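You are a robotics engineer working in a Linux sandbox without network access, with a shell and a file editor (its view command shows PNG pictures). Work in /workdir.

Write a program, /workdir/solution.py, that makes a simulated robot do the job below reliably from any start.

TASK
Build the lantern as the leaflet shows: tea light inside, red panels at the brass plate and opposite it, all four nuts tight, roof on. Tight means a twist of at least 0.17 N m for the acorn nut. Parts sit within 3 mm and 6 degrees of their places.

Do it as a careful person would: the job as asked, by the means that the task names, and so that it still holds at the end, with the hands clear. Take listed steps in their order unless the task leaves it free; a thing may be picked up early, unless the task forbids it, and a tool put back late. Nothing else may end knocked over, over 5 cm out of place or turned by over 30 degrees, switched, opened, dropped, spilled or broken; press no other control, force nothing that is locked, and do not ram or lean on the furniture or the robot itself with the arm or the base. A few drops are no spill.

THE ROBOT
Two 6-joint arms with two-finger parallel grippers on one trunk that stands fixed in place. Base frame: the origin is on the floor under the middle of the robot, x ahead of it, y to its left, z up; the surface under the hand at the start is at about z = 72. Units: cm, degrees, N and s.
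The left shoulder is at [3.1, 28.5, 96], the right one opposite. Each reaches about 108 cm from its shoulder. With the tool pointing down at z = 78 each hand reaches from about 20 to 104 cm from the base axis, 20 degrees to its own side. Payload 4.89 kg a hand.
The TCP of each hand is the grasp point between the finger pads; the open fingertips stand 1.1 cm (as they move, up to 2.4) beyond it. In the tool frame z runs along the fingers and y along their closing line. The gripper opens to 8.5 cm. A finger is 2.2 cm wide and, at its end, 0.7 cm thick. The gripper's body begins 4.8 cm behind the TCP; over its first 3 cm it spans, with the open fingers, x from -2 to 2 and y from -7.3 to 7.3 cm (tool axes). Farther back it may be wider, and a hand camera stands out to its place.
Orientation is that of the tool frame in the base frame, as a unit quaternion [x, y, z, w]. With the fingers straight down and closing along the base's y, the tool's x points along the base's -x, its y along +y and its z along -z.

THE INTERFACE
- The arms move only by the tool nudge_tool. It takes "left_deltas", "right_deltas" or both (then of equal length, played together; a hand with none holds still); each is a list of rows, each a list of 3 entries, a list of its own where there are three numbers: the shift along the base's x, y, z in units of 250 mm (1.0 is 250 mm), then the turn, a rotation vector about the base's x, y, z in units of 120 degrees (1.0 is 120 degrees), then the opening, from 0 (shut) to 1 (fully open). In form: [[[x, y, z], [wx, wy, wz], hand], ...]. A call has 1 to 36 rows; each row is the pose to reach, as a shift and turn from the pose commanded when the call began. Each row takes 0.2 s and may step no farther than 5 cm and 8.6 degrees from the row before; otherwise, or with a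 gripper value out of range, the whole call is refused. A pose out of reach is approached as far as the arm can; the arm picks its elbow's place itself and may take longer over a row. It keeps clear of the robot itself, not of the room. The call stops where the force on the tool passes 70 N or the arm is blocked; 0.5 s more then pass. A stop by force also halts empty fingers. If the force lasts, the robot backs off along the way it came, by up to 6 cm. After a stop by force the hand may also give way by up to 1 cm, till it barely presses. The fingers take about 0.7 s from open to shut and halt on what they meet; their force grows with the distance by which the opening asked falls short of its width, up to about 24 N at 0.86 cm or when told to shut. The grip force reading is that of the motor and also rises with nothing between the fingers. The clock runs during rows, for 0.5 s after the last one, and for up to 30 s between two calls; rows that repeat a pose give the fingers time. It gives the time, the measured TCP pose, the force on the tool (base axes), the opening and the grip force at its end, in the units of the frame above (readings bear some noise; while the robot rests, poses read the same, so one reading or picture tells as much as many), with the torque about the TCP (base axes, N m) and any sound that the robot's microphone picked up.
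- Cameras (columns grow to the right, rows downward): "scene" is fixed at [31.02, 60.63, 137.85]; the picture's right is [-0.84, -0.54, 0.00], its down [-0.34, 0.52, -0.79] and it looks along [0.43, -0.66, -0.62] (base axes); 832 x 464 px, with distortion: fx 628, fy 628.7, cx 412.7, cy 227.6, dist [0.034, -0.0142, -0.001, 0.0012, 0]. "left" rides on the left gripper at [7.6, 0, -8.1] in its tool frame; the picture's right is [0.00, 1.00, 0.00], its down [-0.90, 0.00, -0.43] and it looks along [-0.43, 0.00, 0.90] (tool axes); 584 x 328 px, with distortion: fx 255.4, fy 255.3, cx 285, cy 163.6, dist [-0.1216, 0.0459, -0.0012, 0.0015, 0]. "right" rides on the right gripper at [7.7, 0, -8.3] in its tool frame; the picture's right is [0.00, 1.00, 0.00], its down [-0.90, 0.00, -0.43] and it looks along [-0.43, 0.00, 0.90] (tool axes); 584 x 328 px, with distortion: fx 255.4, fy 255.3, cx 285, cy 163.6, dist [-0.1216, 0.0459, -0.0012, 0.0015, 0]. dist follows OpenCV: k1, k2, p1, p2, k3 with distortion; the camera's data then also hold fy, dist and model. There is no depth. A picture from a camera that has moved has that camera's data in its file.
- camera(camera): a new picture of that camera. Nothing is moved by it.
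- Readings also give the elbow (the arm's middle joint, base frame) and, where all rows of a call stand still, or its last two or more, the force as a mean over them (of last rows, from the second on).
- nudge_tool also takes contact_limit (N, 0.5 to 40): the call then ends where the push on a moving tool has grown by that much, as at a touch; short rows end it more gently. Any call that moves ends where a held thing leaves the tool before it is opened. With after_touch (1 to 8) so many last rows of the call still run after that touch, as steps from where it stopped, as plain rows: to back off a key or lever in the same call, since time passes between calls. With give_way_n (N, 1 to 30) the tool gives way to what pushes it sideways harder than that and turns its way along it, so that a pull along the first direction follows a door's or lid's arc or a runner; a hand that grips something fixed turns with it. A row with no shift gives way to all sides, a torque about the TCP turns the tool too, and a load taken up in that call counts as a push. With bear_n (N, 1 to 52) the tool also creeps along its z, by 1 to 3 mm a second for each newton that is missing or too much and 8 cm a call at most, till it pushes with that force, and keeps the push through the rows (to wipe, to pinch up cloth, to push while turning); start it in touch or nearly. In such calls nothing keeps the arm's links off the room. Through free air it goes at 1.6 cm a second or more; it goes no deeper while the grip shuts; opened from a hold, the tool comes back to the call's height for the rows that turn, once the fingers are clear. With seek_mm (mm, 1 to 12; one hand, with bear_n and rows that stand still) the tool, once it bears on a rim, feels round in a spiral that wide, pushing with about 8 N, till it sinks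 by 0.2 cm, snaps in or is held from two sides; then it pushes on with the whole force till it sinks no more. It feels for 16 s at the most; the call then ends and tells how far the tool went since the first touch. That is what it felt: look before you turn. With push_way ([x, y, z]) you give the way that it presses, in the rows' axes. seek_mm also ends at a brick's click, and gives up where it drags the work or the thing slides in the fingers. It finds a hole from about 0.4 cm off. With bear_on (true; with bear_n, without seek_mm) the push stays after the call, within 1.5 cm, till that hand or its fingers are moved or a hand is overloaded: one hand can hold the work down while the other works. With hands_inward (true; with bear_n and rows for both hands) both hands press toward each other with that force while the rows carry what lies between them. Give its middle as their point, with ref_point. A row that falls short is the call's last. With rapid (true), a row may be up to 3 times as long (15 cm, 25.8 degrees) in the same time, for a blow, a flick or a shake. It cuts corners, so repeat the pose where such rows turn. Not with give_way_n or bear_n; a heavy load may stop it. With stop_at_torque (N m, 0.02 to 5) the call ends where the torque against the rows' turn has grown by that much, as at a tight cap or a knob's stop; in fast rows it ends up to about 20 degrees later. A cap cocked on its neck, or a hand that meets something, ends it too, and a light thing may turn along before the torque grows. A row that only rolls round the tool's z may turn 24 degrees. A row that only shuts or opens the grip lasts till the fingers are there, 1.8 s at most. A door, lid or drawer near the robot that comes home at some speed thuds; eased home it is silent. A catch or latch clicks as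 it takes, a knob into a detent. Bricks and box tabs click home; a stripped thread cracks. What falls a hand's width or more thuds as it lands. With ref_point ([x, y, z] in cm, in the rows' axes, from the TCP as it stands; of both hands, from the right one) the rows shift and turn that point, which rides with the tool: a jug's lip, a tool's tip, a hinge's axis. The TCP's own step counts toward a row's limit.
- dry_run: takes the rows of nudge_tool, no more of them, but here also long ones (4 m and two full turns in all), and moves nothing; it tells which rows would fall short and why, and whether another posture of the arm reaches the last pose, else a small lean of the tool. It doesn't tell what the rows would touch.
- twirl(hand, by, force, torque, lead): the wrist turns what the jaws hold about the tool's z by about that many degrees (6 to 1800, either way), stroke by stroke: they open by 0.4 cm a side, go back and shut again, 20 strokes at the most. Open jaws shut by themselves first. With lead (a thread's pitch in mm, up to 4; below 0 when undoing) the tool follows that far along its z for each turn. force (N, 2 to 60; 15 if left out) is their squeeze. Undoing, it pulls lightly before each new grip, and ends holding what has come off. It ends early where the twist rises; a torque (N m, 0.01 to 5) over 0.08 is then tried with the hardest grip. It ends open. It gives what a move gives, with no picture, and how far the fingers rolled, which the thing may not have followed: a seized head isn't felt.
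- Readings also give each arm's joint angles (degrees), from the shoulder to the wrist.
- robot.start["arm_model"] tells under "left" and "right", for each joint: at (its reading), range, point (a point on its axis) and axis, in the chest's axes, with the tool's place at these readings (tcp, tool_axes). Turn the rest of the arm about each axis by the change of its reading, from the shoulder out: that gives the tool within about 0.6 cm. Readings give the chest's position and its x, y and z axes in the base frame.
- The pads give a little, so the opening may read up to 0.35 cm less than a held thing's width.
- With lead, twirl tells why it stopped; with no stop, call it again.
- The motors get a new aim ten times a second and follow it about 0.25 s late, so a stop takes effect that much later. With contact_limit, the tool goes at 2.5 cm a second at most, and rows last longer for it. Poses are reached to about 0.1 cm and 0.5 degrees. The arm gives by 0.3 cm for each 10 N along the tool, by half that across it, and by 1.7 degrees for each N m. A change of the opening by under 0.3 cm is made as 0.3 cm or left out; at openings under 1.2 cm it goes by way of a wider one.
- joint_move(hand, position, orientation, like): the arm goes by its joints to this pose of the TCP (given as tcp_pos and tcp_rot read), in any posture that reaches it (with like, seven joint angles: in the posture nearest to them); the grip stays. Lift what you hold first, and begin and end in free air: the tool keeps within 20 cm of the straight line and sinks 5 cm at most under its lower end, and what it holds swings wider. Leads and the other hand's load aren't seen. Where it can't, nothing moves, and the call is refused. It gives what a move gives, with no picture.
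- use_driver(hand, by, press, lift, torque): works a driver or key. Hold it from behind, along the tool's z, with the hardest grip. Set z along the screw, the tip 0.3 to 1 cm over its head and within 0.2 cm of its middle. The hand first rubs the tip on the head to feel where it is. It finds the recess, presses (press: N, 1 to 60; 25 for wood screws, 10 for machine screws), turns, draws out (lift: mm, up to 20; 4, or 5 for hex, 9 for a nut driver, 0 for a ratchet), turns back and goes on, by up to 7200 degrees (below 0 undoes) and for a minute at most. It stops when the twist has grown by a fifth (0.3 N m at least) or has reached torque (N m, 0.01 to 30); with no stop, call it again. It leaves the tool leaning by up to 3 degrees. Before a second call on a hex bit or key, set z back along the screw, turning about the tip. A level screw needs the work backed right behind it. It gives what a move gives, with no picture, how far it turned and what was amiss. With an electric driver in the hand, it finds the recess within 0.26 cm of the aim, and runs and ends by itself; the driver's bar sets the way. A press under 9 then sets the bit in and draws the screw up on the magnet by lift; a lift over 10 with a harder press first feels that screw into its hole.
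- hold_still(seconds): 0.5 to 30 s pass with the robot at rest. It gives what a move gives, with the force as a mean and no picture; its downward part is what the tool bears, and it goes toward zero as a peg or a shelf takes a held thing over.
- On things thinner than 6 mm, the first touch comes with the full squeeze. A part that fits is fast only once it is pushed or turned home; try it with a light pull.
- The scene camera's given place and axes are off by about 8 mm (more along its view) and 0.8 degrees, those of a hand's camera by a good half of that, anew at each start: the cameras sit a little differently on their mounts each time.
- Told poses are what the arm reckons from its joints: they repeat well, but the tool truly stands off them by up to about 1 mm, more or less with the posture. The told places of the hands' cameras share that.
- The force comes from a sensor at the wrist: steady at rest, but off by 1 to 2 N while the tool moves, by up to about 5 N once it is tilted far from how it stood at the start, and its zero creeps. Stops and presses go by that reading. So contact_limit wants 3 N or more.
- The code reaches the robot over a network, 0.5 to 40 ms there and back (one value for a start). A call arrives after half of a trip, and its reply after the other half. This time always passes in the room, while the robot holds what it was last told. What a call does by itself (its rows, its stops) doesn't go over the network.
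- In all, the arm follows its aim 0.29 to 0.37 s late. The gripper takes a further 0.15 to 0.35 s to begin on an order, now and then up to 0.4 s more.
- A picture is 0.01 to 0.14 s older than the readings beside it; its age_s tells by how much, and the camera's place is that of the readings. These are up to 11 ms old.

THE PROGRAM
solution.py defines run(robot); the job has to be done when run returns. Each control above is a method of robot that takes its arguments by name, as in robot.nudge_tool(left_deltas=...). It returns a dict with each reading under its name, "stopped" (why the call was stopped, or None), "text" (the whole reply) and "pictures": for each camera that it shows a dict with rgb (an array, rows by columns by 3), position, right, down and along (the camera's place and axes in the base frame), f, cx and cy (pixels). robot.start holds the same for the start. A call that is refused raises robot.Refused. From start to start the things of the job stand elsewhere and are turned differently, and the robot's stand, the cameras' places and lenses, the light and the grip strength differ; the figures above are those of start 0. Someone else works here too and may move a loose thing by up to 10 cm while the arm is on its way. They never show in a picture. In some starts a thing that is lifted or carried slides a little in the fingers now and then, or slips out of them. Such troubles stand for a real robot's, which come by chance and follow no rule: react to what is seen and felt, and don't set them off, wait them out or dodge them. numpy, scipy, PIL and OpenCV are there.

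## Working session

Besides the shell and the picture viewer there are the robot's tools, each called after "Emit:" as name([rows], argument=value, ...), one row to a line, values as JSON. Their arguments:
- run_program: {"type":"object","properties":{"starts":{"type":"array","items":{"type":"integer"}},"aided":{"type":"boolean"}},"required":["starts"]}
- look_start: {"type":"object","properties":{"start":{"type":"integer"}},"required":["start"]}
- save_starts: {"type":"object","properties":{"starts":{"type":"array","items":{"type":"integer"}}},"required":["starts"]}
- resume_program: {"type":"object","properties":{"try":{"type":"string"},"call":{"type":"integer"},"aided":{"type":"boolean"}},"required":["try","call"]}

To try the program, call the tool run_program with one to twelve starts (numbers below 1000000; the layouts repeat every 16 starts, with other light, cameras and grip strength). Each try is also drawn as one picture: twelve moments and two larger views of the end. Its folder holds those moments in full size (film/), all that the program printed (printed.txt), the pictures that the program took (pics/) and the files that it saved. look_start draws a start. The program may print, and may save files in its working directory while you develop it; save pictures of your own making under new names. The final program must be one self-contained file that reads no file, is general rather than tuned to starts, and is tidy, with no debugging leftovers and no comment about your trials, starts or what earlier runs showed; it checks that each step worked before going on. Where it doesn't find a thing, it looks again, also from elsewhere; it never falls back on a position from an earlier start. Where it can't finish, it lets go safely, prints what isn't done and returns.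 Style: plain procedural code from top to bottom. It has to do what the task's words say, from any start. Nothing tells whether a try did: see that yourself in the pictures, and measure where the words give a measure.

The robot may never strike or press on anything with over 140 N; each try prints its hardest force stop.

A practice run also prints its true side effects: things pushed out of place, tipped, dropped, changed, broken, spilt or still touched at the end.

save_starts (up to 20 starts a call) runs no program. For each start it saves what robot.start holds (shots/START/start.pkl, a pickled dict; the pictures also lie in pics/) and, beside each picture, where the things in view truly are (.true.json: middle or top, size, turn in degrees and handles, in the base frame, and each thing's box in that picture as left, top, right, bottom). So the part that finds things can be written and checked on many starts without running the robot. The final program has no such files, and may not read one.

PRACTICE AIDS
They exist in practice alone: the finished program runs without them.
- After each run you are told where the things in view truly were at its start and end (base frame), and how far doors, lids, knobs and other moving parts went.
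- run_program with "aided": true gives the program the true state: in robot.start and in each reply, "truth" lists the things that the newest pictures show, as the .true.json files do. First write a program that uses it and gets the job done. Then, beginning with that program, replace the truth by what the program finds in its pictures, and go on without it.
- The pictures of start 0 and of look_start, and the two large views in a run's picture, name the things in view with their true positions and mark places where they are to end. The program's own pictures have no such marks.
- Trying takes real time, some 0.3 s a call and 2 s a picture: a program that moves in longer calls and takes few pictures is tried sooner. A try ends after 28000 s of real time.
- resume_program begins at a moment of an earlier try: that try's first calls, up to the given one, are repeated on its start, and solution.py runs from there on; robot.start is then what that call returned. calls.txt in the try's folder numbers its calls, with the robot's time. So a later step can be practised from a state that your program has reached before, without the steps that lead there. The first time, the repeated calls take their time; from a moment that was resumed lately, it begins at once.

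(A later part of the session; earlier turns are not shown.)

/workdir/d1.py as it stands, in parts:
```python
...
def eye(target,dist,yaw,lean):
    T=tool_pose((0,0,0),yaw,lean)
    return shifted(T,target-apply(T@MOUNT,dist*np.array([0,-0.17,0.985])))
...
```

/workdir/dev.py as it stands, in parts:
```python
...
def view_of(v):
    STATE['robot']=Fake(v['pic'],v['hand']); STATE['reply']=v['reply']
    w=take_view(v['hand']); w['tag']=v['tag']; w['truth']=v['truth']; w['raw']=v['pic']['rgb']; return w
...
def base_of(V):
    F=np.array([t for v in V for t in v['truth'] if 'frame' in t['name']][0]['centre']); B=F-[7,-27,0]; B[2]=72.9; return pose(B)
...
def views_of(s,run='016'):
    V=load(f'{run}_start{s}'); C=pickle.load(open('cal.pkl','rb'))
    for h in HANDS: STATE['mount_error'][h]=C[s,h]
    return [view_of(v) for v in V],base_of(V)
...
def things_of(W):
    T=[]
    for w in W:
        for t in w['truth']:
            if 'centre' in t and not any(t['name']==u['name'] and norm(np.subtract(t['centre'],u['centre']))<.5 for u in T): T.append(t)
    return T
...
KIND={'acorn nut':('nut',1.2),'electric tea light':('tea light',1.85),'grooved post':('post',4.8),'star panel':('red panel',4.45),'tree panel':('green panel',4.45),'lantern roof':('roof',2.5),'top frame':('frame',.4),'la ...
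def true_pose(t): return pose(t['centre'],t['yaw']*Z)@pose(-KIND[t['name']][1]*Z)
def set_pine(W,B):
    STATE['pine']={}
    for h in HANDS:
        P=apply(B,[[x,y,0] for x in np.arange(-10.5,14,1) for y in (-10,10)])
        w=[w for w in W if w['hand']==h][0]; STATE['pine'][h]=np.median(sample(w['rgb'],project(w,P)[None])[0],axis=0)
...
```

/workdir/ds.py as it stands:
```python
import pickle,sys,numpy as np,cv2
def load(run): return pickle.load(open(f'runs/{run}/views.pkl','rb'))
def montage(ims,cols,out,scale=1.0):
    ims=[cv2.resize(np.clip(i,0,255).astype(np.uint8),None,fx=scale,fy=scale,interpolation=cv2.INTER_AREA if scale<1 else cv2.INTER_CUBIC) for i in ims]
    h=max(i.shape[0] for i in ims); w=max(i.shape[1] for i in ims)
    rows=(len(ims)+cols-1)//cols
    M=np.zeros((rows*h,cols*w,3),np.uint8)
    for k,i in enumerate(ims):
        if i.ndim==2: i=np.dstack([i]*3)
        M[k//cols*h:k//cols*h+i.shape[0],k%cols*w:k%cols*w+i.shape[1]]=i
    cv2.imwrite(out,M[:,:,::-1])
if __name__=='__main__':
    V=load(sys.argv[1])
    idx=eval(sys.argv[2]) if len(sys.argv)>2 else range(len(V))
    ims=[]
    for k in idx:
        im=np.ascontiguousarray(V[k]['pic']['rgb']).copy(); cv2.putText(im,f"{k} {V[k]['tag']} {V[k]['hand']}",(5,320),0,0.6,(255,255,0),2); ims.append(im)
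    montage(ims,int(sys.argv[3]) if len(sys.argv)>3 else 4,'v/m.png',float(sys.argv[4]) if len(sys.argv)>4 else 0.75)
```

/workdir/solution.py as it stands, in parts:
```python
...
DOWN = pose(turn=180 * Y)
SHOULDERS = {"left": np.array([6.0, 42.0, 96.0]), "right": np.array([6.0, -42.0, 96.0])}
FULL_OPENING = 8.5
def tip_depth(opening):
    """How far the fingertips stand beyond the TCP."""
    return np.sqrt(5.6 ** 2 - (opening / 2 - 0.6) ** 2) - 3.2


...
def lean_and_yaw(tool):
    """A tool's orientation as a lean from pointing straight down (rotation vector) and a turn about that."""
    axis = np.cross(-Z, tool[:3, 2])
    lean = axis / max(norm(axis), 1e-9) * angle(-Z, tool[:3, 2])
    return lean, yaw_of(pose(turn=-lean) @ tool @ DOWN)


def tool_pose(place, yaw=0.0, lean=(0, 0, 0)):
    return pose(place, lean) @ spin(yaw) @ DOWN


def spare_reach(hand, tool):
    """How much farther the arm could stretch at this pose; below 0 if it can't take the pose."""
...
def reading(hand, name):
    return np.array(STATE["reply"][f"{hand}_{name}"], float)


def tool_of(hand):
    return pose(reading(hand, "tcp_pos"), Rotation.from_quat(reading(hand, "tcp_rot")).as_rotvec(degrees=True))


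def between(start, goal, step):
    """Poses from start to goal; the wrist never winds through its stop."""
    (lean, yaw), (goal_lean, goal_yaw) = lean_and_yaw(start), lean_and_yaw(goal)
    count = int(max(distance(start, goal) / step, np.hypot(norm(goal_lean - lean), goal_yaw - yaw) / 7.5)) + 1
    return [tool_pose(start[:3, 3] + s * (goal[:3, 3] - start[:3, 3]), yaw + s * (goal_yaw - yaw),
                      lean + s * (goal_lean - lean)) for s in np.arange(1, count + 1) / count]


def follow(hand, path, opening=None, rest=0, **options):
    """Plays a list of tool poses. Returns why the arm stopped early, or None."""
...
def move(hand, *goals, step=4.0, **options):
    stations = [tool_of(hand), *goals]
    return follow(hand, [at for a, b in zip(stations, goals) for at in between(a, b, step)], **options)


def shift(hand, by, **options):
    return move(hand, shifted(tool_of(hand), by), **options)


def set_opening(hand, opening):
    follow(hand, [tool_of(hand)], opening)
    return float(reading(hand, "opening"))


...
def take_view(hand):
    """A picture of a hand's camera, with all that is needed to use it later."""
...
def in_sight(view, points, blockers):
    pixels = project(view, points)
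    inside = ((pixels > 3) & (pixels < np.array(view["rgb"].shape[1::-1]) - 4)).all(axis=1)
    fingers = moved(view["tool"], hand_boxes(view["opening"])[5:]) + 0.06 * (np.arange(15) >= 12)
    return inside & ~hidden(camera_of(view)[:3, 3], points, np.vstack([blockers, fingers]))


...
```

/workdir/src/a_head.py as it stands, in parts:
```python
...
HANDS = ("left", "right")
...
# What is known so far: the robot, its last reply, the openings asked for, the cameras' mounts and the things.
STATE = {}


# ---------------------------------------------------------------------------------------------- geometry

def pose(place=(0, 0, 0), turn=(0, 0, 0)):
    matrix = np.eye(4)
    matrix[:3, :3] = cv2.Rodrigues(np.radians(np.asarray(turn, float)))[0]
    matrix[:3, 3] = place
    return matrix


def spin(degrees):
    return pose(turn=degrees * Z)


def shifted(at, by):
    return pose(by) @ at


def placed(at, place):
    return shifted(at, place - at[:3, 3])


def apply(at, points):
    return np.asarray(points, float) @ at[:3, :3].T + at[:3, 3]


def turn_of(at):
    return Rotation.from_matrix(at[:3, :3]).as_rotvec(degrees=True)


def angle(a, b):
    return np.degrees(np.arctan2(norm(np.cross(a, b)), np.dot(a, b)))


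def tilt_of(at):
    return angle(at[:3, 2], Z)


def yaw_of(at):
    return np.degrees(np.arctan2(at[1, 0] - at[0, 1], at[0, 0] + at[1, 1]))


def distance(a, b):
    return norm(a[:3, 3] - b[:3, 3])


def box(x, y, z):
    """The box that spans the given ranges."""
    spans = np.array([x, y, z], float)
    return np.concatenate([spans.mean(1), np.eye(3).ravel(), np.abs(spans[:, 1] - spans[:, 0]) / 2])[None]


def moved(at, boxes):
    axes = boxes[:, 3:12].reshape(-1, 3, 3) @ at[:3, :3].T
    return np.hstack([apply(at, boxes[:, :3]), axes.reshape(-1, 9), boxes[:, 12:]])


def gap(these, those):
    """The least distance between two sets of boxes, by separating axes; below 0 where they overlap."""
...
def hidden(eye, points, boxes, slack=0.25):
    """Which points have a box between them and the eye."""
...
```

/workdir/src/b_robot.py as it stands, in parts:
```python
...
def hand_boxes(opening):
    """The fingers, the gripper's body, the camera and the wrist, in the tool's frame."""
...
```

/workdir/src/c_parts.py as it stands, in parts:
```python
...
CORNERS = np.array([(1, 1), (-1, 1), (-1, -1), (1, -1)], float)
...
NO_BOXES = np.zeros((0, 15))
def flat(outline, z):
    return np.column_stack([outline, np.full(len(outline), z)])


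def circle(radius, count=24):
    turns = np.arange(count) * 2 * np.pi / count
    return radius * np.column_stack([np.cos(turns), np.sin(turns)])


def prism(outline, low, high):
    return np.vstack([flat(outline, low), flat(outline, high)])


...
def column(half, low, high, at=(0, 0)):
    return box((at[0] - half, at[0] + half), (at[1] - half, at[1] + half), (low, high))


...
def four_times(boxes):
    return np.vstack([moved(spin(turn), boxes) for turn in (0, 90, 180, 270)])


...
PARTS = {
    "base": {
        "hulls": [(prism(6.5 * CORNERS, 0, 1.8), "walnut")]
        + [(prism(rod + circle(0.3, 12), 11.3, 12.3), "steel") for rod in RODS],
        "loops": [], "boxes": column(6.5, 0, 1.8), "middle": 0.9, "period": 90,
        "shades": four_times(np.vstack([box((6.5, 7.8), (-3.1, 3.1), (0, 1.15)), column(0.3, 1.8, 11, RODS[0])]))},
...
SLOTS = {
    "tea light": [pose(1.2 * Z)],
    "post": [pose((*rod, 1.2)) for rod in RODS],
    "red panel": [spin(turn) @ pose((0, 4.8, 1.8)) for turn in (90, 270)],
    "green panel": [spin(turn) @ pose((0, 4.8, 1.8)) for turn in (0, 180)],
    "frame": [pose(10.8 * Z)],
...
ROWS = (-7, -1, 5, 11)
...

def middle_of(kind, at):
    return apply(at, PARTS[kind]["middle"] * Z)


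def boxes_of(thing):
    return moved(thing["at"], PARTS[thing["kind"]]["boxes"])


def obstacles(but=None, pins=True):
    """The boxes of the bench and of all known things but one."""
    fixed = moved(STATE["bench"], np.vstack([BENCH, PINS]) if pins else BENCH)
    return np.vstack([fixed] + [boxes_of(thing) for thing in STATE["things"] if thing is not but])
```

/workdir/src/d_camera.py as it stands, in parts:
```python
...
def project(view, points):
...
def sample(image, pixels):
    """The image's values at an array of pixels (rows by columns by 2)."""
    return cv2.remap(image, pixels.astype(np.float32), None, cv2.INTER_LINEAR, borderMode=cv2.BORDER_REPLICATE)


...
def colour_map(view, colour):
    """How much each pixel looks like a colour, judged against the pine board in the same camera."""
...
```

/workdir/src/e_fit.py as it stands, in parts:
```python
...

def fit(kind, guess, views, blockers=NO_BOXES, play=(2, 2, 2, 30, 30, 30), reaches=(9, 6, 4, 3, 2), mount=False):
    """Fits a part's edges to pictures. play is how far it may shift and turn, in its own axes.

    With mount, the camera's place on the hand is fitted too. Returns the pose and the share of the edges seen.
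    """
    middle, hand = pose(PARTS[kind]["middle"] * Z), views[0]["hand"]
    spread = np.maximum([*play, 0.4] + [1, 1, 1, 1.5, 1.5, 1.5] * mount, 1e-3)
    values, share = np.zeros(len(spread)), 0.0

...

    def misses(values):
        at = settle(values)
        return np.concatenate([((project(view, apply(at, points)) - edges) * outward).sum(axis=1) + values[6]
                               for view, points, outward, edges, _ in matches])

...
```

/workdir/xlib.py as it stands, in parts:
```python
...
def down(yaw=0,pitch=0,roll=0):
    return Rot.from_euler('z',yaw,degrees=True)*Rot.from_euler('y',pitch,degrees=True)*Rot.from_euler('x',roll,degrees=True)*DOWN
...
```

```bash
cd /workdir && python3 - <<'EOF'
s=open('src/e_fit.py').read()
a=s.index('def fit('); b=s.index('    def misses')
s=s[:a]+'''def fit(kind, guess, views, blockers=NO_BOXES, play=(2, 2, 2, 30, 30, 30), reaches=(8, 6, 4, 3, 2, 2), pivot=None,
        mount=False):
    """Fits a part's edges to pictures. It may shift and turn by about its play, along and round the robot's axes.

    With mount, the camera's place on the hand is fitted too. Returns the pose and the share of the edges seen.
    """
    pivot = pose(middle_of(kind, guess) if pivot is None else pivot)
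    spread = np.maximum([*play, 0.4] + [1, 1, 1, 1.5, 1.5, 1.5] * mount, 1e-3)
    values, share = np.zeros(len(spread)), 0.0

    def settle(values):
        if mount:
            STATE["mount_error"][views[0]["hand"]] = pose(values[7:10], values[10:])
        return pivot @ pose(values[:3], values[3:6]) @ inv(pivot) @ guess

'''+s[b:]
open('src/e_fit.py','w').write(s)
EOF
cat > src/f_search.py <<'EOF'
# ------------------------------------------------------------------------------------- searching for parts

CELL, MARGIN = 0.5, 18
REGION = ((-47, 31), (-55, 49), (-3, 17))
FLOORS = np.array([-0.9, 0, 1.2, 1.8, 11.6])


def colour_volume(views, colour, known):
    """For each cell of the space over the bench, how well the pictures agree that it has a colour.

    The fingers and the known boxes are left out of the pictures.
    """
    cells = np.stack(np.meshgrid(*(np.arange(*span, CELL) for span in REGION), indexing="ij"), axis=-1)
    sums = 0
    for view in views:
        clear = np.pad(np.ones(np.array(view["rgb"].shape[:2]) - 2, np.float32), 1)
        for row in np.vstack([known, moved(view["tool"], hand_boxes(view["opening"])[5:])]):
            corners = row[:3] + prism(CORNERS, -1, 1) * (row[12:] + 0.15) @ row[3:12].reshape(3, 3)
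            cv2.fillConvexPoly(clear, cv2.convexHull(project(view, corners).astype(np.int32)), 0)
        if "cells" not in view:
            view["cells"] = project(view, apply(STATE["bench"], cells.reshape(-1, 3))).astype(np.float32)
        image = np.dstack([clear * colour_map(view, colour), clear])
        sums = sums + sample(image, view["cells"].reshape(len(cells), -1, 2))
    return (sums[..., 0] / np.maximum(sums[..., 1], 1.6)).reshape(cells.shape[:3]) ** 2


def attitudes(kind, upright):
    """The ways a part may be turned, as closely spaced as its size and shape call for."""
    period, length = PARTS[kind]["period"], np.ptp(PARTS[kind]["hulls"][0][0], axis=0).max()
    step = 90 / round(length / 1.6)
    turns = [spin(turn) for turn in np.arange(0, period or 1, step * 0.7)]
    if upright or kind == "nut":
        return turns
    ways = [spin(heading) @ pose(turn=tilt * X) for tilt in np.arange(0, 181 if kind == "roof" else 91, step)
            for heading in np.linspace(0, 360, 1 + int(360 / step * np.sin(np.radians(tilt))), endpoint=False)]
    if "panel" in kind:
        return [way @ turn @ pose(turn=90 * X) for way in ways for turn in turns[:len(turns) // 2:2]]
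    return [way @ turn for way in ways for turn in (turns[:1] if kind == "post" else turns[::2])]


def likely_poses(kind, views, upright, count):
    """Poses at which a part would rest, be filled with its colour and have none of it round it."""
    corners, colour = PARTS[kind]["hulls"][0]
    known = NO_BOXES if kind == "base" else np.vstack([moved(STATE["bench"], HOLDERS), *map(boxes_of, STATE["things"])])
    volume, half = colour_volume(views, colour, known), np.ptp(corners, axis=0) / 2
    volume = np.ascontiguousarray(volume.transpose(2, 0, 1))
    grid = np.array(list(itertools.product((-1, -0.4, 0.4, 1), (-1, -0.4, 0.4, 1), (-1, 0, 1))))
    inner, outer = grid * half * 0.7, grid[np.abs(grid).max(axis=1) == 1] * (half + 0.9)
    if kind == "frame":
        window = np.abs(inner).max(axis=1) < 3
        inner, outer = inner[~window], np.vstack([outer, inner[window]])
    lifts = [pose((floor - apply(turn, corners)[:, 2].min()) * Z) @ turn
             for turn in attitudes(kind, upright) for floor in FLOORS[:5 if kind in ("nut", "roof") else 3]]
    rows, columns = np.array(volume.shape[1:]) - 2 * MARGIN
    best, which = np.zeros((rows, columns), np.float32), np.zeros((rows, columns), int)
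    for index, lift in enumerate(lifts):
        score = 0
        for points, weight in ((inner, 1.0), (outer, -0.8)):
            cells = apply(placed(lift, middle_of(kind, lift)[2] * Z), points) - REGION[2][0] * Z
            cells = np.clip(np.round(cells / CELL) + (MARGIN, MARGIN, 0), 0, (2 * MARGIN, 2 * MARGIN, len(volume) - 1))
            score += weight / len(points) * sum(volume[k, i:i + rows, j:j + columns] for i, j, k in cells.astype(int))
        which[score > best], best = index, np.maximum(score, best)
    peaks = np.argwhere((best == maximum_filter(best, 5)) & (best > 0.08))
    poses = []
    for cell in sorted(map(tuple, peaks), key=lambda cell: -best[cell]):
        lift, place = lifts[which[cell]], np.array(REGION)[:2, 0] + np.add(cell, MARGIN) * CELL
        at = STATE["bench"] @ shifted(lift, [*(place - middle_of(kind, lift)[:2]), 0])
        if len(poses) < count and (kind == "base" or fits_in(kind, at, 1.3)):
            poses.append(at)
    return poses


def fits_in(kind, at, slack, thing=None):
    """Whether a part could rest there: it is next to something, and not inside it."""
    return -slack < gap(moved(at, PARTS[kind]["boxes"]), obstacles(thing, pins=False)) < 1.5


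def look_alikes(kind, at):
    """Poses that a part's rough shape doesn't tell from this one."""
    middle = pose(PARTS[kind]["middle"] * Z)
    if kind == "nut":
        return [pose(middle_of(kind, at), heading * Z) @ pose(turn=tilt * X) @ inv(middle)
                for tilt, count in ((0, 1), (45, 6), (90, 10), (125, 8), (180, 1))
                for heading in np.arange(count) * 360 / count]
    turns = {"tea light": [0 * X, 180 * X], "post": [0 * Z, 30 * Z, 60 * Z], "roof": [0 * Z, 30 * Z, 60 * Z]}
    return [at @ middle @ pose(turn=turn) @ inv(middle)
            for turn in turns.get(kind, [k * 90 * Y for k in range(4 if "panel" in kind else 1)])]


def levelled(kind, at):
    """The pose with a face flat on a floor, if there is one near this pose."""
    face = max(np.vstack([at[:3, :3].T, -at[:3, :3].T]) if PARTS[kind]["period"] else [at[:3, 2]], key=lambda a: a[2])
    axis, middle = np.cross(face, Z), middle_of(kind, at)
    level = pose(middle, axis / max(norm(axis), 1e-9) * angle(face, Z)) @ shifted(at, -middle)
    foot = min(apply(level, PARTS[kind]["hulls"][0][0])[:, 2].min(), middle[2] - level[2, 2] * PARTS[kind]["middle"])
    drops = FLOORS + STATE["bench"][2, 3] - foot
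    drop = drops[np.abs(drops).argmin()]
    return shifted(level, drop * Z) if angle(face, Z) < 20 and abs(drop) < 0.8 else None


def blockers_of(kind, at, thing):
    """The obstacles that may hide a part, leaving out those that it seems to be inside of."""
    boxes = obstacles(thing)
    return boxes[[gap(row[None], column(0.1, 0, 0.1) + np.r_[middle_of(kind, at), np.zeros(12)]) > 0 for row in boxes[2:]]
                 and slice(2, None)]


def best_fit(kind, guesses, views, thing=None):
    """The best pose that a part can take near any of the guesses; a level one is preferred."""
    blockers = obstacles(thing)[2:]
    results = sorted((fit(kind, at, views, blockers) for at in guesses), key=lambda result: -result[1])
    for level in [levelled(kind, at) for at, _ in results[:3]]:
        if level is not None:
            at, share = fit(kind, level, views, blockers, (2, 2, 0.05, 0, 0, 30), (5, 3, 2, 2))
            results.append((at, share + 0.03))
    possible = [result for result in results if fits_in(kind, result[0], 0.6, thing)]
    return max(possible, key=lambda result: result[1], default=(guesses[0], 0.0))


def missing(kind):
    return len(SLOTS[kind]) - sum(thing["kind"] == kind for thing in STATE["things"])


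def search(kind, views, upright):
    """Adds the parts of a kind that the pictures show to the known things, the clearest first."""
    while missing(kind):
        found = [best_fit(kind, [at] if kind == "nut" else look_alikes(kind, at), views)
                 for at in likely_poses(kind, views, upright, 4)]
        at, share = max(found, key=lambda result: result[1], default=(None, 0))
        if share < (0.5 if upright else 0.42):
            return
        STATE["things"].append({"kind": kind, "at": at, "slot": None, "share": share})


EOF
python3 - <<'EOF'
s=open('src/f_search.py').read()
a=s.index('def blockers_of'); b=s.index('def best_fit')
open('src/f_search.py','w').write(s[:a]+s[b:])
s=open('src/c_parts.py').read()
a=s.index('BENCH = '); b=s.index('def middle_of')
s=s[:a]+'''HOLDERS = np.vstack(
    [four_times(box((6.5, 7.7), (-3, 3), (0, 1)))]
    + [box((x + 0.2 * side, x + 1.2 * side), (23, 30), (0, 1.2)) for x in ROWS for side in (-1, 1)]
    + [box((x - 0.6, x + 0.6), (-35, -19), (0, 1.2)) for x in (2.4, 11.6)])
TABLE, BOARD = box((-39, 45), (-48, 70), (-9, -0.9)), box((-12.1, 15.9), (-36, 36), (-5, 0))
LEAFLET, LAUNDRY = moved(pose(19.6 * X, 30 * Y), box((0, 8), (-21, 21), (-2, 30))), box((-16, 30), (38.5, 70), (-1, 6))
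BENCH = np.vstack([TABLE, BOARD, LEAFLET, LAUNDRY, PARTS["base"]["boxes"], HOLDERS])


'''+s[b:]
open('src/c_parts.py','w').write(s)
EOF
cat > t6.py <<'EOF'
exec(open('dev.py').read())
for s in map(int,sys.argv[1:]):
    W,B=views_of(s); set_pine(W,B); T=[t for t in things_of(W) if t['name'] in KIND]
    vs=[w for w in W if w['tag'] in('first','over')]
    STATE['bench']=pose((76,0,72.9)); STATE['things']=[]
    t=time.time(); P=likely_poses('base',vs,True,3)
    print(s,'base',[((a-B)[:3,3].round(1).tolist(),round(yaw_of(a)),round(float(fit('base',a,vs)[1]),2)) for a in P],round(time.time()-t,1))
    STATE['bench']=B@spin(-.18)
    for v in vs: del v['cells']
    for up in (True,False):
      for kind in ('frame','roof','red panel','green panel','post','tea light','nut'):
        t=time.time(); n=len(STATE['things'])
        if not missing(kind): continue
        search(kind,vs,up); out=[]
        for th in STATE['things'][n:]:
            at=th['at']
            d,u=min(((norm(apply(at,KIND[u['name']][1]*Z)-u['centre']),u) for u in T if KIND[u['name']][0]==kind),key=lambda x:x[0])
            out.append(f"{th['share']:.2f}:{d:.1f}/{tilt_of(at):.0f}({u['tilt']})")
        print('  ',kind,' '.join(out),'MISSING'*missing(kind),f'{time.time()-t:.0f}s',end=';')
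    print()
EOF
python3 t6.py 0 4 12 & python3 t6.py 7 8 13 > /tmp/o2; wait; cat /tmp/o2
```

```text
0 base [([0.0, -0.3, 1.2], 0, 0.81), ([6.0, -27.8, 1.2], 0, 0.57), ([5.5, -31.8, 0.0], 87, 0.24)] 1.4
   frame 0.73:0.3/0(0)  2s;   roof 0.85:0.2/0(0)  1s;   red panel 0.78:0.2/0(0) 0.68:0.2/3(0)  2s;   green panel 0.66:0.2/4(0) 0.65:0.2/0(0)  2s;   post 0.71:0.1/0(0) 0.68:0.2/0(0) 0.60:0.2/0(0) 0.60:0.2/0(0)  3s;   tea light 0.82:0.1/0(0)  0s;   nut 0.88:0.2/0(0) 0.82:0.3/0(90) 0.79:0.2/0(0) 0.74:0.5/0(123)  1s;
4 base [([0.0, 0.2, 1.2], 0, 0.83), ([6.0, -27.8, 1.2], 0, 0.56), ([7.5, -27.8, 1.2], 0, 0.56)] 1.1
   frame 0.82:0.1/0(0)  3s;   roof  MISSING 1s;   red panel 0.70:0.2/4(0) 0.78:0.1/0(0)  2s;   green panel 0.70:0.1/3(0) 0.67:0.1/4(0)  2s;   post 0.73:0.0/0(0) 0.71:0.0/0(0) 0.64:0.0/0(0) 0.68:0.1/0(0)  3s;   tea light 0.85:0.1/26(25)  0s;   nut 0.93:0.0/0(0) 0.89:0.0/0(0) 0.89:0.1/0(0) 0.88:0.1/0(0)  1s;   roof  MISSING 1s;
12 base [([0.5, -0.8, 1.2], 0, 0.51), ([7.0, -28.8, 0.0], 0, 0.55), ([7.5, -26.8, 1.2], 0, 0.56)] 2.6
   frame 0.76:0.2/0(0)  1s;   roof 0.89:0.1/0(0)  1s;   red panel 0.71:0.1/0(0) 0.66:0.2/0(0)  2s;   green panel 0.65:0.4/3(0) 0.61:0.3/2(0)  2s;   post 0.58:0.5/0(0) 0.59:0.4/1(0) 0.54:0.3/1(0) 0.61:0.2/0(0)  3s;   tea light 0.85:0.1/0(0)  0s;   nut 0.88:0.1/0(0) 0.88:0.1/0(0) 0.85:0.2/7(0) 0.78:0.3/0(0)  1s;
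7 base [([0.0, 0.2, 1.2], 0, 0.82), ([6.0, -27.8, 1.2], 0, 0.6), ([7.5, -26.8, 1.2], 0, 0.6)] 1.4
   frame 0.85:0.1/0(0)  2s;   roof 0.89:0.3/16(17)  1s;   red panel 0.78:0.2/0(0) 0.70:0.3/3(0)  2s;   green panel 0.68:0.3/0(0) 0.66:0.2/0(0)  2s;   post 0.73:0.2/0(0) 0.66:0.2/0(0) 0.63:0.2/0(0) 0.63:0.2/0(0)  3s;   tea light 0.81:0.2/4(0)  0s;   nut 0.88:0.2/0(0) 0.85:0.0/0(0) 0.85:0.1/0(0) 0.81:0.1/0(0)  1s;
8 base [([0.0, 0.2, 1.2], 0, 0.81), ([6.0, -28.8, 0.0], 0, 0.53), ([6.0, -31.8, 0.0], 87, 0.3)] 1.2
   frame 0.73:0.2/0(0)  2s;   roof 0.87:0.1/0(0)  1s;   red panel 0.72:0.2/1(0) 0.65:0.3/3(0)  2s;   green panel 0.66:0.4/3(0) 0.60:0.3/5(0)  2s;   post 0.60:0.2/0(0) 0.60:0.4/2(0) 0.58:0.4/1(0) 0.55:0.2/0(0)  3s;   tea light 0.77:0.1/0(0)  0s;   nut 0.87:0.1/0(0) 0.85:0.1/0(0) 0.83:0.1/0(0) 0.70:0.5/0(123)  1s;
13 base [([0.0, 0.2, 1.2], 0, 0.83), ([6.0, -28.8, 0.0], 0, 0.57), ([0.5, 4.2, 1.2], 87, 0.18)] 0.8
   frame 0.83:0.1/0(0)  1s;   roof 0.90:0.1/0(0)  1s;   red panel 0.76:0.2/0(0) 0.70:0.3/3(0)  2s;   green panel 0.72:0.2/0(0) 0.65:0.1/0(0)  2s;   post 0.69:0.1/0(0) 0.67:0.1/0(0) 0.67:0.2/0(0) 0.65:0.1/0(0)  3s;   tea light 0.87:0.1/0(0)  0s;   nut 0.90:0.0/0(0) 0.88:0.1/0(0) 0.85:0.1/0(0) 0.76:0.6/0(90)  1s;
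```

```bash
cd /workdir && cat > t3.py <<'EOF'
exec(open('dev.py').read())
CAL={}
for name,tags in (('cal',('cal',)),('cal+over',('cal','first','over')),('all',None)):
  E=[];F={}
  for s in (0,4,8,12,13,7):
    V=load(f'016_start{s}'); B=base_of(V)@pose((.04,-.04,0),-.18*Z); A=[view_of(v) for v in V]
    STATE['mount_error']={h:np.eye(4) for h in HANDS}; set_pine(A,B); STATE['bench']=B; STATE['things']=[]
    T=[t for t in things_of(A) if t['name'] in KIND and t['tilt']==0 and 'base' not in t['name']]
    for h in HANDS:
        W=[w for w in A if w['hand']==h and (tags is None or w['tag'] in tags)]
        at,q=fit('base',shifted(B,(.5,.5,0)),W,play=(2,2,1,.1,.1,5),reaches=(16,12,9,6,4,3,2,2),mount=True)
        M=STATE['mount_error'][h]; E.append([*(at[:3,3]-B[:3,3]),turn_of(at)[2]]); CAL[s,h]=M
        for t in T:
            k=KIND[t['name']][0]; g=true_pose(t); g=shifted(g,(B@inv(base_of(V))@g-g)[:3,3])
            if 'panel' in k: continue
            for w in A:
                if w['hand']==h and (w['tag']==t['name'] or w['tag'] in('first','over')):
                    a,q=fit(k,g,[w],play=(1,1,0,0,0,2),reaches=(5,3,2,2))
                    if q>.5: F.setdefault((k,w['tag']==t['name']),[]).append((a-g)[:2,3])
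  print(name,np.mean(E,0),np.std(E,0))
  for k in sorted(F): print('   ',k,len(F[k]),np.mean(F[k],0),np.std(F[k],0))
  if name=='cal+over': pickle.dump(CAL,open('cal.pkl','wb'))
EOF
python3 t3.py
```

```text
cal [ 0.01  0.01 -0.03 -0.21] [0.04 0.04 0.04 0.07]
    ('frame', False) 36 [-0.13  0.01] [0.12 0.11]
    ('frame', True) 12 [0.04 0.01] [0.04 0.06]
    ('nut', False) 100 [-0.04 -0.03] [0.1  0.08]
    ('nut', True) 133 [-0.    0.01] [0.06 0.06]
    ('post', False) 97 [ 0.04 -0.01] [0.1  0.09]
    ('post', True) 72 [-0.03  0.01] [0.05 0.05]
    ('roof', False) 19 [ 0.05 -0.2 ] [0.11 0.14]
    ('roof', True) 8 [ 0.08 -0.06] [0.04 0.05]
    ('tea light', False) 26 [ 0.03 -0.08] [0.12 0.07]
    ('tea light', True) 10 [ 0.07 -0.03] [0.05 0.04]
cal+over [ 0.    0.01 -0.02 -0.06] [0.04 0.04 0.04 0.06]
    ('frame', False) 36 [-0.04  0.06] [0.09 0.1 ]
    ('frame', True) 12 [0.04 0.01] [0.03 0.06]
    ('nut', False) 100 [-0.01  0.01] [0.08 0.06]
    ('nut', True) 133 [0.   0.01] [0.06 0.05]
    ('post', False) 97 [0.   0.03] [0.07 0.08]
    ('post', True) 72 [-0.03  0.01] [0.05 0.05]
    ('roof', False) 19 [ 0.13 -0.17] [0.07 0.13]
    ('roof', True) 8 [ 0.08 -0.06] [0.04 0.05]
    ('tea light', False) 27 [ 0.09 -0.05] [0.07 0.07]
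    ('tea light', True) 10 [ 0.07 -0.03] [0.05 0.04]
all [-0.    0.01 -0.02 -0.06] [0.04 0.04 0.04 0.05]
    ('frame', False) 36 [-0.04  0.06] [0.08 0.1 ]
    ('frame', True) 12 [0.04 0.01] [0.03 0.05]
    ('nut', False) 100 [-0.01  0.  ] [0.08 0.05]
    ('nut', True) 133 [0.   0.01] [0.06 0.05]
    ('post', False) 97 [-0.01  0.01] [0.06 0.06]
    ('post', True) 72 [-0.03  0.01] [0.05 0.04]
    ('roof', False) 19 [ 0.14 -0.18] [0.07 0.13]
    ('roof', True) 8 [ 0.08 -0.06] [0.04 0.05]
    ('tea light', False) 26 [ 0.09 -0.05] [0.07 0.06]
    ('tea light', True) 10 [ 0.07 -0.03] [0.05 0.04]
```

```bash
cd /workdir && cat > src/g_plan.py <<'EOF'
# ------------------------------------------------------------------------------------- planning the moves

def grips_at(point, width, bites, closing=(0, 0, 0), pitches=range(-120, 121, 15), cost=0.0):
    """Ways to hold a part at a point: the fingertips reach a bite beyond it, and the tool may pitch about it."""
    return [{"pose": pose(point, closing) @ pose(turn=pitch * Y) @ DOWN @ pose((side, 0, bite - tip_depth(width))),
             "point": np.array(point, float), "width": width,
             "cost": cost + abs(pitch) / 30 + 4 * (bites[0] - bite) + 2 * abs(side)}
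            for pitch in pitches for bite in bites for side in ((0, -0.45, 0.45) if pitch and bite < 1 else (0,))]


ALL_ROUND = range(-180, 180, 15)
PANEL_GRIPS = (grips_at((0, 0, 7.6), 0.3, (1.2,))
               + [grip for x, z in ((-2.9, 7.6), (2.9, 7.6), (-2.9, 4.5), (2.9, 4.5), (-2.9, 1.4), (2.9, 1.4), (0, 1.4))
                  for grip in grips_at((x, 0, z), 0.3, (1.0,), pitches=ALL_ROUND, cost=5)]
               + grips_at((0, 0, 7.2), 8.3, (0.0, -0.4, -0.8), 90 * Z, cost=15))
GRIPS = {
    "tea light": grips_at((0, 0, 1.25), 3.7, (0.4, 0.1), pitches=ALL_ROUND),
    "post": grips_at((0, 0, 8.0), 2.0, (1.4, 0.6, 0.2)) + grips_at((0, 0, 4.8), 2.0, (0.6, 0.2), cost=4),
    "red panel": PANEL_GRIPS,
    "green panel": PANEL_GRIPS,
    "frame": [grip for y in (-4.75, 4.75) for grip in grips_at((0, y, 0.4), 3.5, (0.9, 0.5, 0.2), pitches=(0, -15, 15))],
    "nut": grips_at((0, 0, 0.95), 2.4, (0.55, 0.3), pitches=ALL_ROUND)
    + grips_at((0, 0, 1.2), 2.4, (0.6, 0.3), 90 * X, ALL_ROUND, 8)
    + grips_at((0, -0.07, 1.13), 2.6, (0.6, 0.3), 45 * X, ALL_ROUND, 10),
    "roof": grips_at((0, 0, 4.2), 1.75, (1.0, 0.6)) + grips_at((0, 0, 0.7), 7.0, (0.4,), pitches=ALL_ROUND, cost=10),
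}

# How far above its place a part first meets what guides it.
ENTRIES = {"tea light": 0.6, "post": 11.1, "red panel": 9.0, "green panel": 9.0, "frame": 1.5, "nut": 0.7, "roof": 0.55}


def equal_poses(kind, at, flips=False):
    """All poses that a part's symmetry doesn't tell from this one."""
    if not PARTS[kind]["period"]:
        at = at @ spin(np.degrees(np.arctan2(at[2, 1], at[2, 0])) if tilt_of(at) > 1 else -yaw_of(at))
    poses = [at @ spin(turn) for turn in range(0, 360, PARTS[kind]["period"] or 15)]
    if flips and kind in ("post", "frame"):
        poses += [at @ pose(2 * PARTS[kind]["middle"] * Z, 180 * Y) for at in poses]
    return poses


def effort(hand, tool):
    """How awkward a pose is for an arm; infinite if it is out of reach."""
    spare = spare_reach(hand, tool) if tool[2, 2] < -0.5 else -10
    if spare < 0:
        return np.inf
    lean, yaw = lean_and_yaw(tool)
    return norm(lean) / 30 + (yaw / 100) ** 2 + max(0, 3 - spare) / 2 + abs(tool[1, 3] - SHOULDERS[hand][1]) / 20


def finger_room(tool, width, others):
    """The opening with which the hand best comes to a grip and leaves it, and a cost for the tightness there."""
    best, shut = (None, np.inf), gap(moved(tool, hand_boxes(width)), others)
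    for spare, cost in ((2.4, 0), (1.2, 1.5)) if shut > 0.04 else ():
        opening = min(width + spare, FULL_OPENING)
        rooms = [gap(moved(tool @ pose(-back * Z), hand_boxes(opening)), others) - 0.1 * back for back in (0, 2, 5)]
        if min(rooms) > 0.04:
            best = min(best, (opening, cost + 15 * max(0, 0.35 - min(*rooms, shut))), key=lambda option: option[1])
    return best


def best_target(hand, kind, grip, targets, others):
    """Where a part that is held in this way is best set down."""
    options = []
    for target in targets:
        for at in equal_poses(kind, target["at"])[::1 if target["slot"] is not None or "panel" in kind else 2]:
            tool = at @ grip["pose"]
            cost = target["cost"] + effort(hand, tool)
            if cost < np.inf:
                options.append((cost + effort(hand, shifted(tool, (target["entry"] + 2.5) * Z)), at, target))
    best = {"cost": np.inf}
    for cost, at, target in sorted(options, key=lambda option: option[0])[:25]:
        if cost >= best["cost"]:
            break
        opening, tightness = finger_room(at @ grip["pose"], grip["width"], others)
        above = moved(shifted(at @ grip["pose"], (target["entry"] + 1) * Z), hand_boxes(grip["width"]))
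        if cost + tightness < best["cost"] and gap(above, others) > 0.1:
            best = {**target, "at": at, "opening": opening, "cost": cost + tightness}
    return best


def best_plan(thing, targets):
    """The best hand, grip and target for a thing, or None."""
    kind, others, ends = thing["kind"], obstacles(thing), {}
    grips = [grip for grip in GRIPS[kind]
             if gap(moved(grip["pose"], hand_boxes(min(grip["width"] + 1.2, FULL_OPENING))), PARTS[kind]["boxes"]) > 0]
    options = [(grip["cost"] + effort(hand, at @ grip["pose"]) + STATE["random"].uniform(0, STATE["setbacks"]), hand, at, i)
               for hand in HANDS for at in equal_poses(kind, thing["at"], True) for i, grip in enumerate(grips)]
    best = {"cost": np.inf}
    for cost, hand, at, i in sorted(options, key=lambda option: option[0]):
        if cost >= best["cost"]:
            break
        if (hand, i) not in ends:
            ends[hand, i] = best_target(hand, kind, grips[i], targets, others)
        cost, tool = cost + ends[hand, i]["cost"], at @ grips[i]["pose"]
        if cost < best["cost"] and min(spare_reach(hand, tool @ pose(-5 * Z)), spare_reach(hand, shifted(tool, 3 * Z))) > 0:
            opening, tightness = finger_room(tool, grips[i]["width"], others)
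            if cost + tightness < best["cost"]:
                best = {"cost": cost + tightness, "hand": hand, "at": at, "grip": grips[i], "opening": opening,
                        "target": ends[hand, i]}
    return best if best["cost"] < np.inf else None


def free_slots(kind):
    taken = [thing["slot"] for thing in STATE["things"] if thing["kind"] == kind]
    return [index for index in range(len(SLOTS[kind])) if index not in taken]


def resting_places(thing, turn):
    """Places to set a thing down for a new grip: free racks for panels, else the bare table before the board."""
    kind, bench = thing["kind"], STATE["bench"]
    others = np.vstack([boxes_of(other) for other in STATE["things"] if other is not thing] + [NO_BOXES])
    if "panel" in kind:
        places = [bench @ pose((x, 26.5, 0), 90 * Z) for x in ROWS]
        return [at for at in places if gap(moved(at, PARTS[kind]["boxes"]), others) > 1]
    foot = min(apply(turn, PARTS[kind]["hulls"][0][0])[:, 2].min(), 0)
    places = [bench @ pose((x, y, -0.9 - foot)) @ turn for x in (-21, -27) for y in (-12, 0, 12, -24, 24)]
    return [at for at in places if gap(moved(at, column(5, -3, 5)), others) > 2][:3]


def plan_for(thing):
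    """Plans to put a thing in its place, or failing that to set it down so that it can be gripped better."""
    kind = thing["kind"]
    slot = free_slots(kind)[0]
    choices = [[{"at": STATE["base"] @ SLOTS[kind][slot], "slot": slot, "entry": ENTRIES[kind], "cost": 0}]]
    turns = [[np.eye(4)]]
    if not PARTS[kind]["period"]:
        turns.append([spin(heading) @ pose(turn=90 * Y) for heading in (0, 90, 180, 270)])
    choices += [[{"at": at, "slot": None, "entry": 1.2, "cost": distance(at, thing["at"]) / 30}
                 for turn in group for at in resting_places(thing, turn)] for group in turns]
    for targets in choices:
        plan = best_plan(thing, targets)
        if plan:
            return plan
    raise Trouble(f"there is no way to grip the {kind}")


def within_reach(hand, tool):
    inward = (SHOULDERS[hand] - tool[:3, 3]) * (1, 1, 0)
    steps = (shifted(tool, step * inward / norm(inward)) for step in range(20))
    return next((at for at in steps if spare_reach(hand, at) > 0), tool)


def travel(hand, goal, held=None):
    """Moves a hand to a pose by the lowest way that keeps it and what it holds clear of everything."""
    start, others = tool_of(hand), obstacles(held)
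    shape = hand_boxes(STATE["opening"][hand] if held is None else held["grip"]["width"])
    if held is not None:
        shape = np.vstack([shape, moved(held["in_hand"], PARTS[held["kind"]]["boxes"])])
    top, best = max(start[2, 3], goal[2, 3]), (-np.inf, None)
    ends = [(at, gap(moved(at, shape), others)) for at in (start, goal)]
    routes = [[goal]] + [[*(within_reach(hand, shifted(at, (-back, 0, top + rise - at[2, 3]))) for at in (start, goal)), goal]
                         for back in (0, 8, 18) for rise in (0, 2, 4, 7, 11, 16)]
    for route in routes:
        path = [at for a, b in zip([start, *route], route) for at in between(a, b, 1.2)]
        margin = min(min(gap(moved(at, shape), others) + 0.1 - min(1.8, *(room + 0.25 * distance(at, end) for end, room in ends)),
                         spare_reach(hand, at) + 1) for at in path)
        best = max(best, (margin, route), key=lambda option: option[0])
        if margin >= 0:
            break
    if best[0] < -1.2:
        raise Trouble("the hand has no clear way")
    legs = [between(a, b, 3.0) for a, b in zip([start, *best[1]], best[1]) if norm(a - b) > 1e-6]
    stopped = legs and follow(hand, [at for leg in legs for at in leg + leg[-1:]])
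    if stopped or distance(tool_of(hand), goal) > 1:
        raise Trouble(stopped or "the hand did not get there")


EOF
cat > src/h_look.py <<'EOF'
# ------------------------------------------------------------------------------------------ looking round

MOUNT = pose((7.68, 0, -8.33), -25.45 * Y) @ spin(90)
PARKED = {"left": tool_pose((48, 45, 104)), "right": tool_pose((48, -45, 104))}


def free_the_bench_for(hand):
    other = HANDS[1 - HANDS.index(hand)]
    if distance(tool_of(other), PARKED[other]) > 2:
        travel(other, PARKED[other])


def look_from(hand, tool):
    free_the_bench_for(hand)
    if STATE["opening"][hand] < FULL_OPENING and gap(moved(tool_of(hand), hand_boxes(FULL_OPENING)), obstacles()) > 0.5:
        set_opening(hand, FULL_OPENING)
    travel(hand, tool)
    if STATE["opening"][hand] < FULL_OPENING:
        set_opening(hand, FULL_OPENING)
    return take_view(hand)


def aimed_at(point, away, yaw, lean):
    """The tool's pose that has a point in the clear part of the picture, so far away."""
    tool = tool_pose((0, 0, 0), yaw, lean)
    return shifted(tool, point - apply(tool @ MOUNT, away * np.array([0, -0.17, 0.985])))


def vantages(hand, points, away, count, thing=None):
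    """Reachable poses that show some points well and from as different sides as can be."""
    middle, others, options = points.mean(axis=0), obstacles(thing), []
    for yaw, sideways, forward in itertools.product((0, -45, 45, -90, 90), (0, -20, 20), (0, -18, -35, 18)):
        tool = aimed_at(middle, away, yaw, (sideways, forward, 0))
        cost, eye = effort(hand, tool), (tool @ MOUNT)[:3, 3]
        if cost < np.inf and gap(moved(tool, hand_boxes(FULL_OPENING)), obstacles()) > 2:
            cost += 12 * hidden(eye, points, others[2:], 0.6).mean() + STATE["random"].uniform(0, STATE["setbacks"] / 2)
            options.append((cost, tool, eye - middle))
    chosen = []

    def worth(option):
        apart = [angle(option[2], other[2]) + norm(turn_of(option[1] @ inv(other[1]))) / 4 for other in chosen]
        return min(apart + [60]) / 8 - option[0]

    while options and len(chosen) < count:
        chosen.append(options.pop(max(range(len(options)), key=lambda i: worth(options[i]))))
    return sorted((option[1] for option in chosen), key=lambda tool: lean_and_yaw(tool)[1])


def overview(hand, stations):
    """Pictures of spots of the bench, given as x, y, the distance and the tool's yaw for the left hand."""
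    side, views = 1 if hand == "left" else -1, []
    for x, y, away, yaw in stations:
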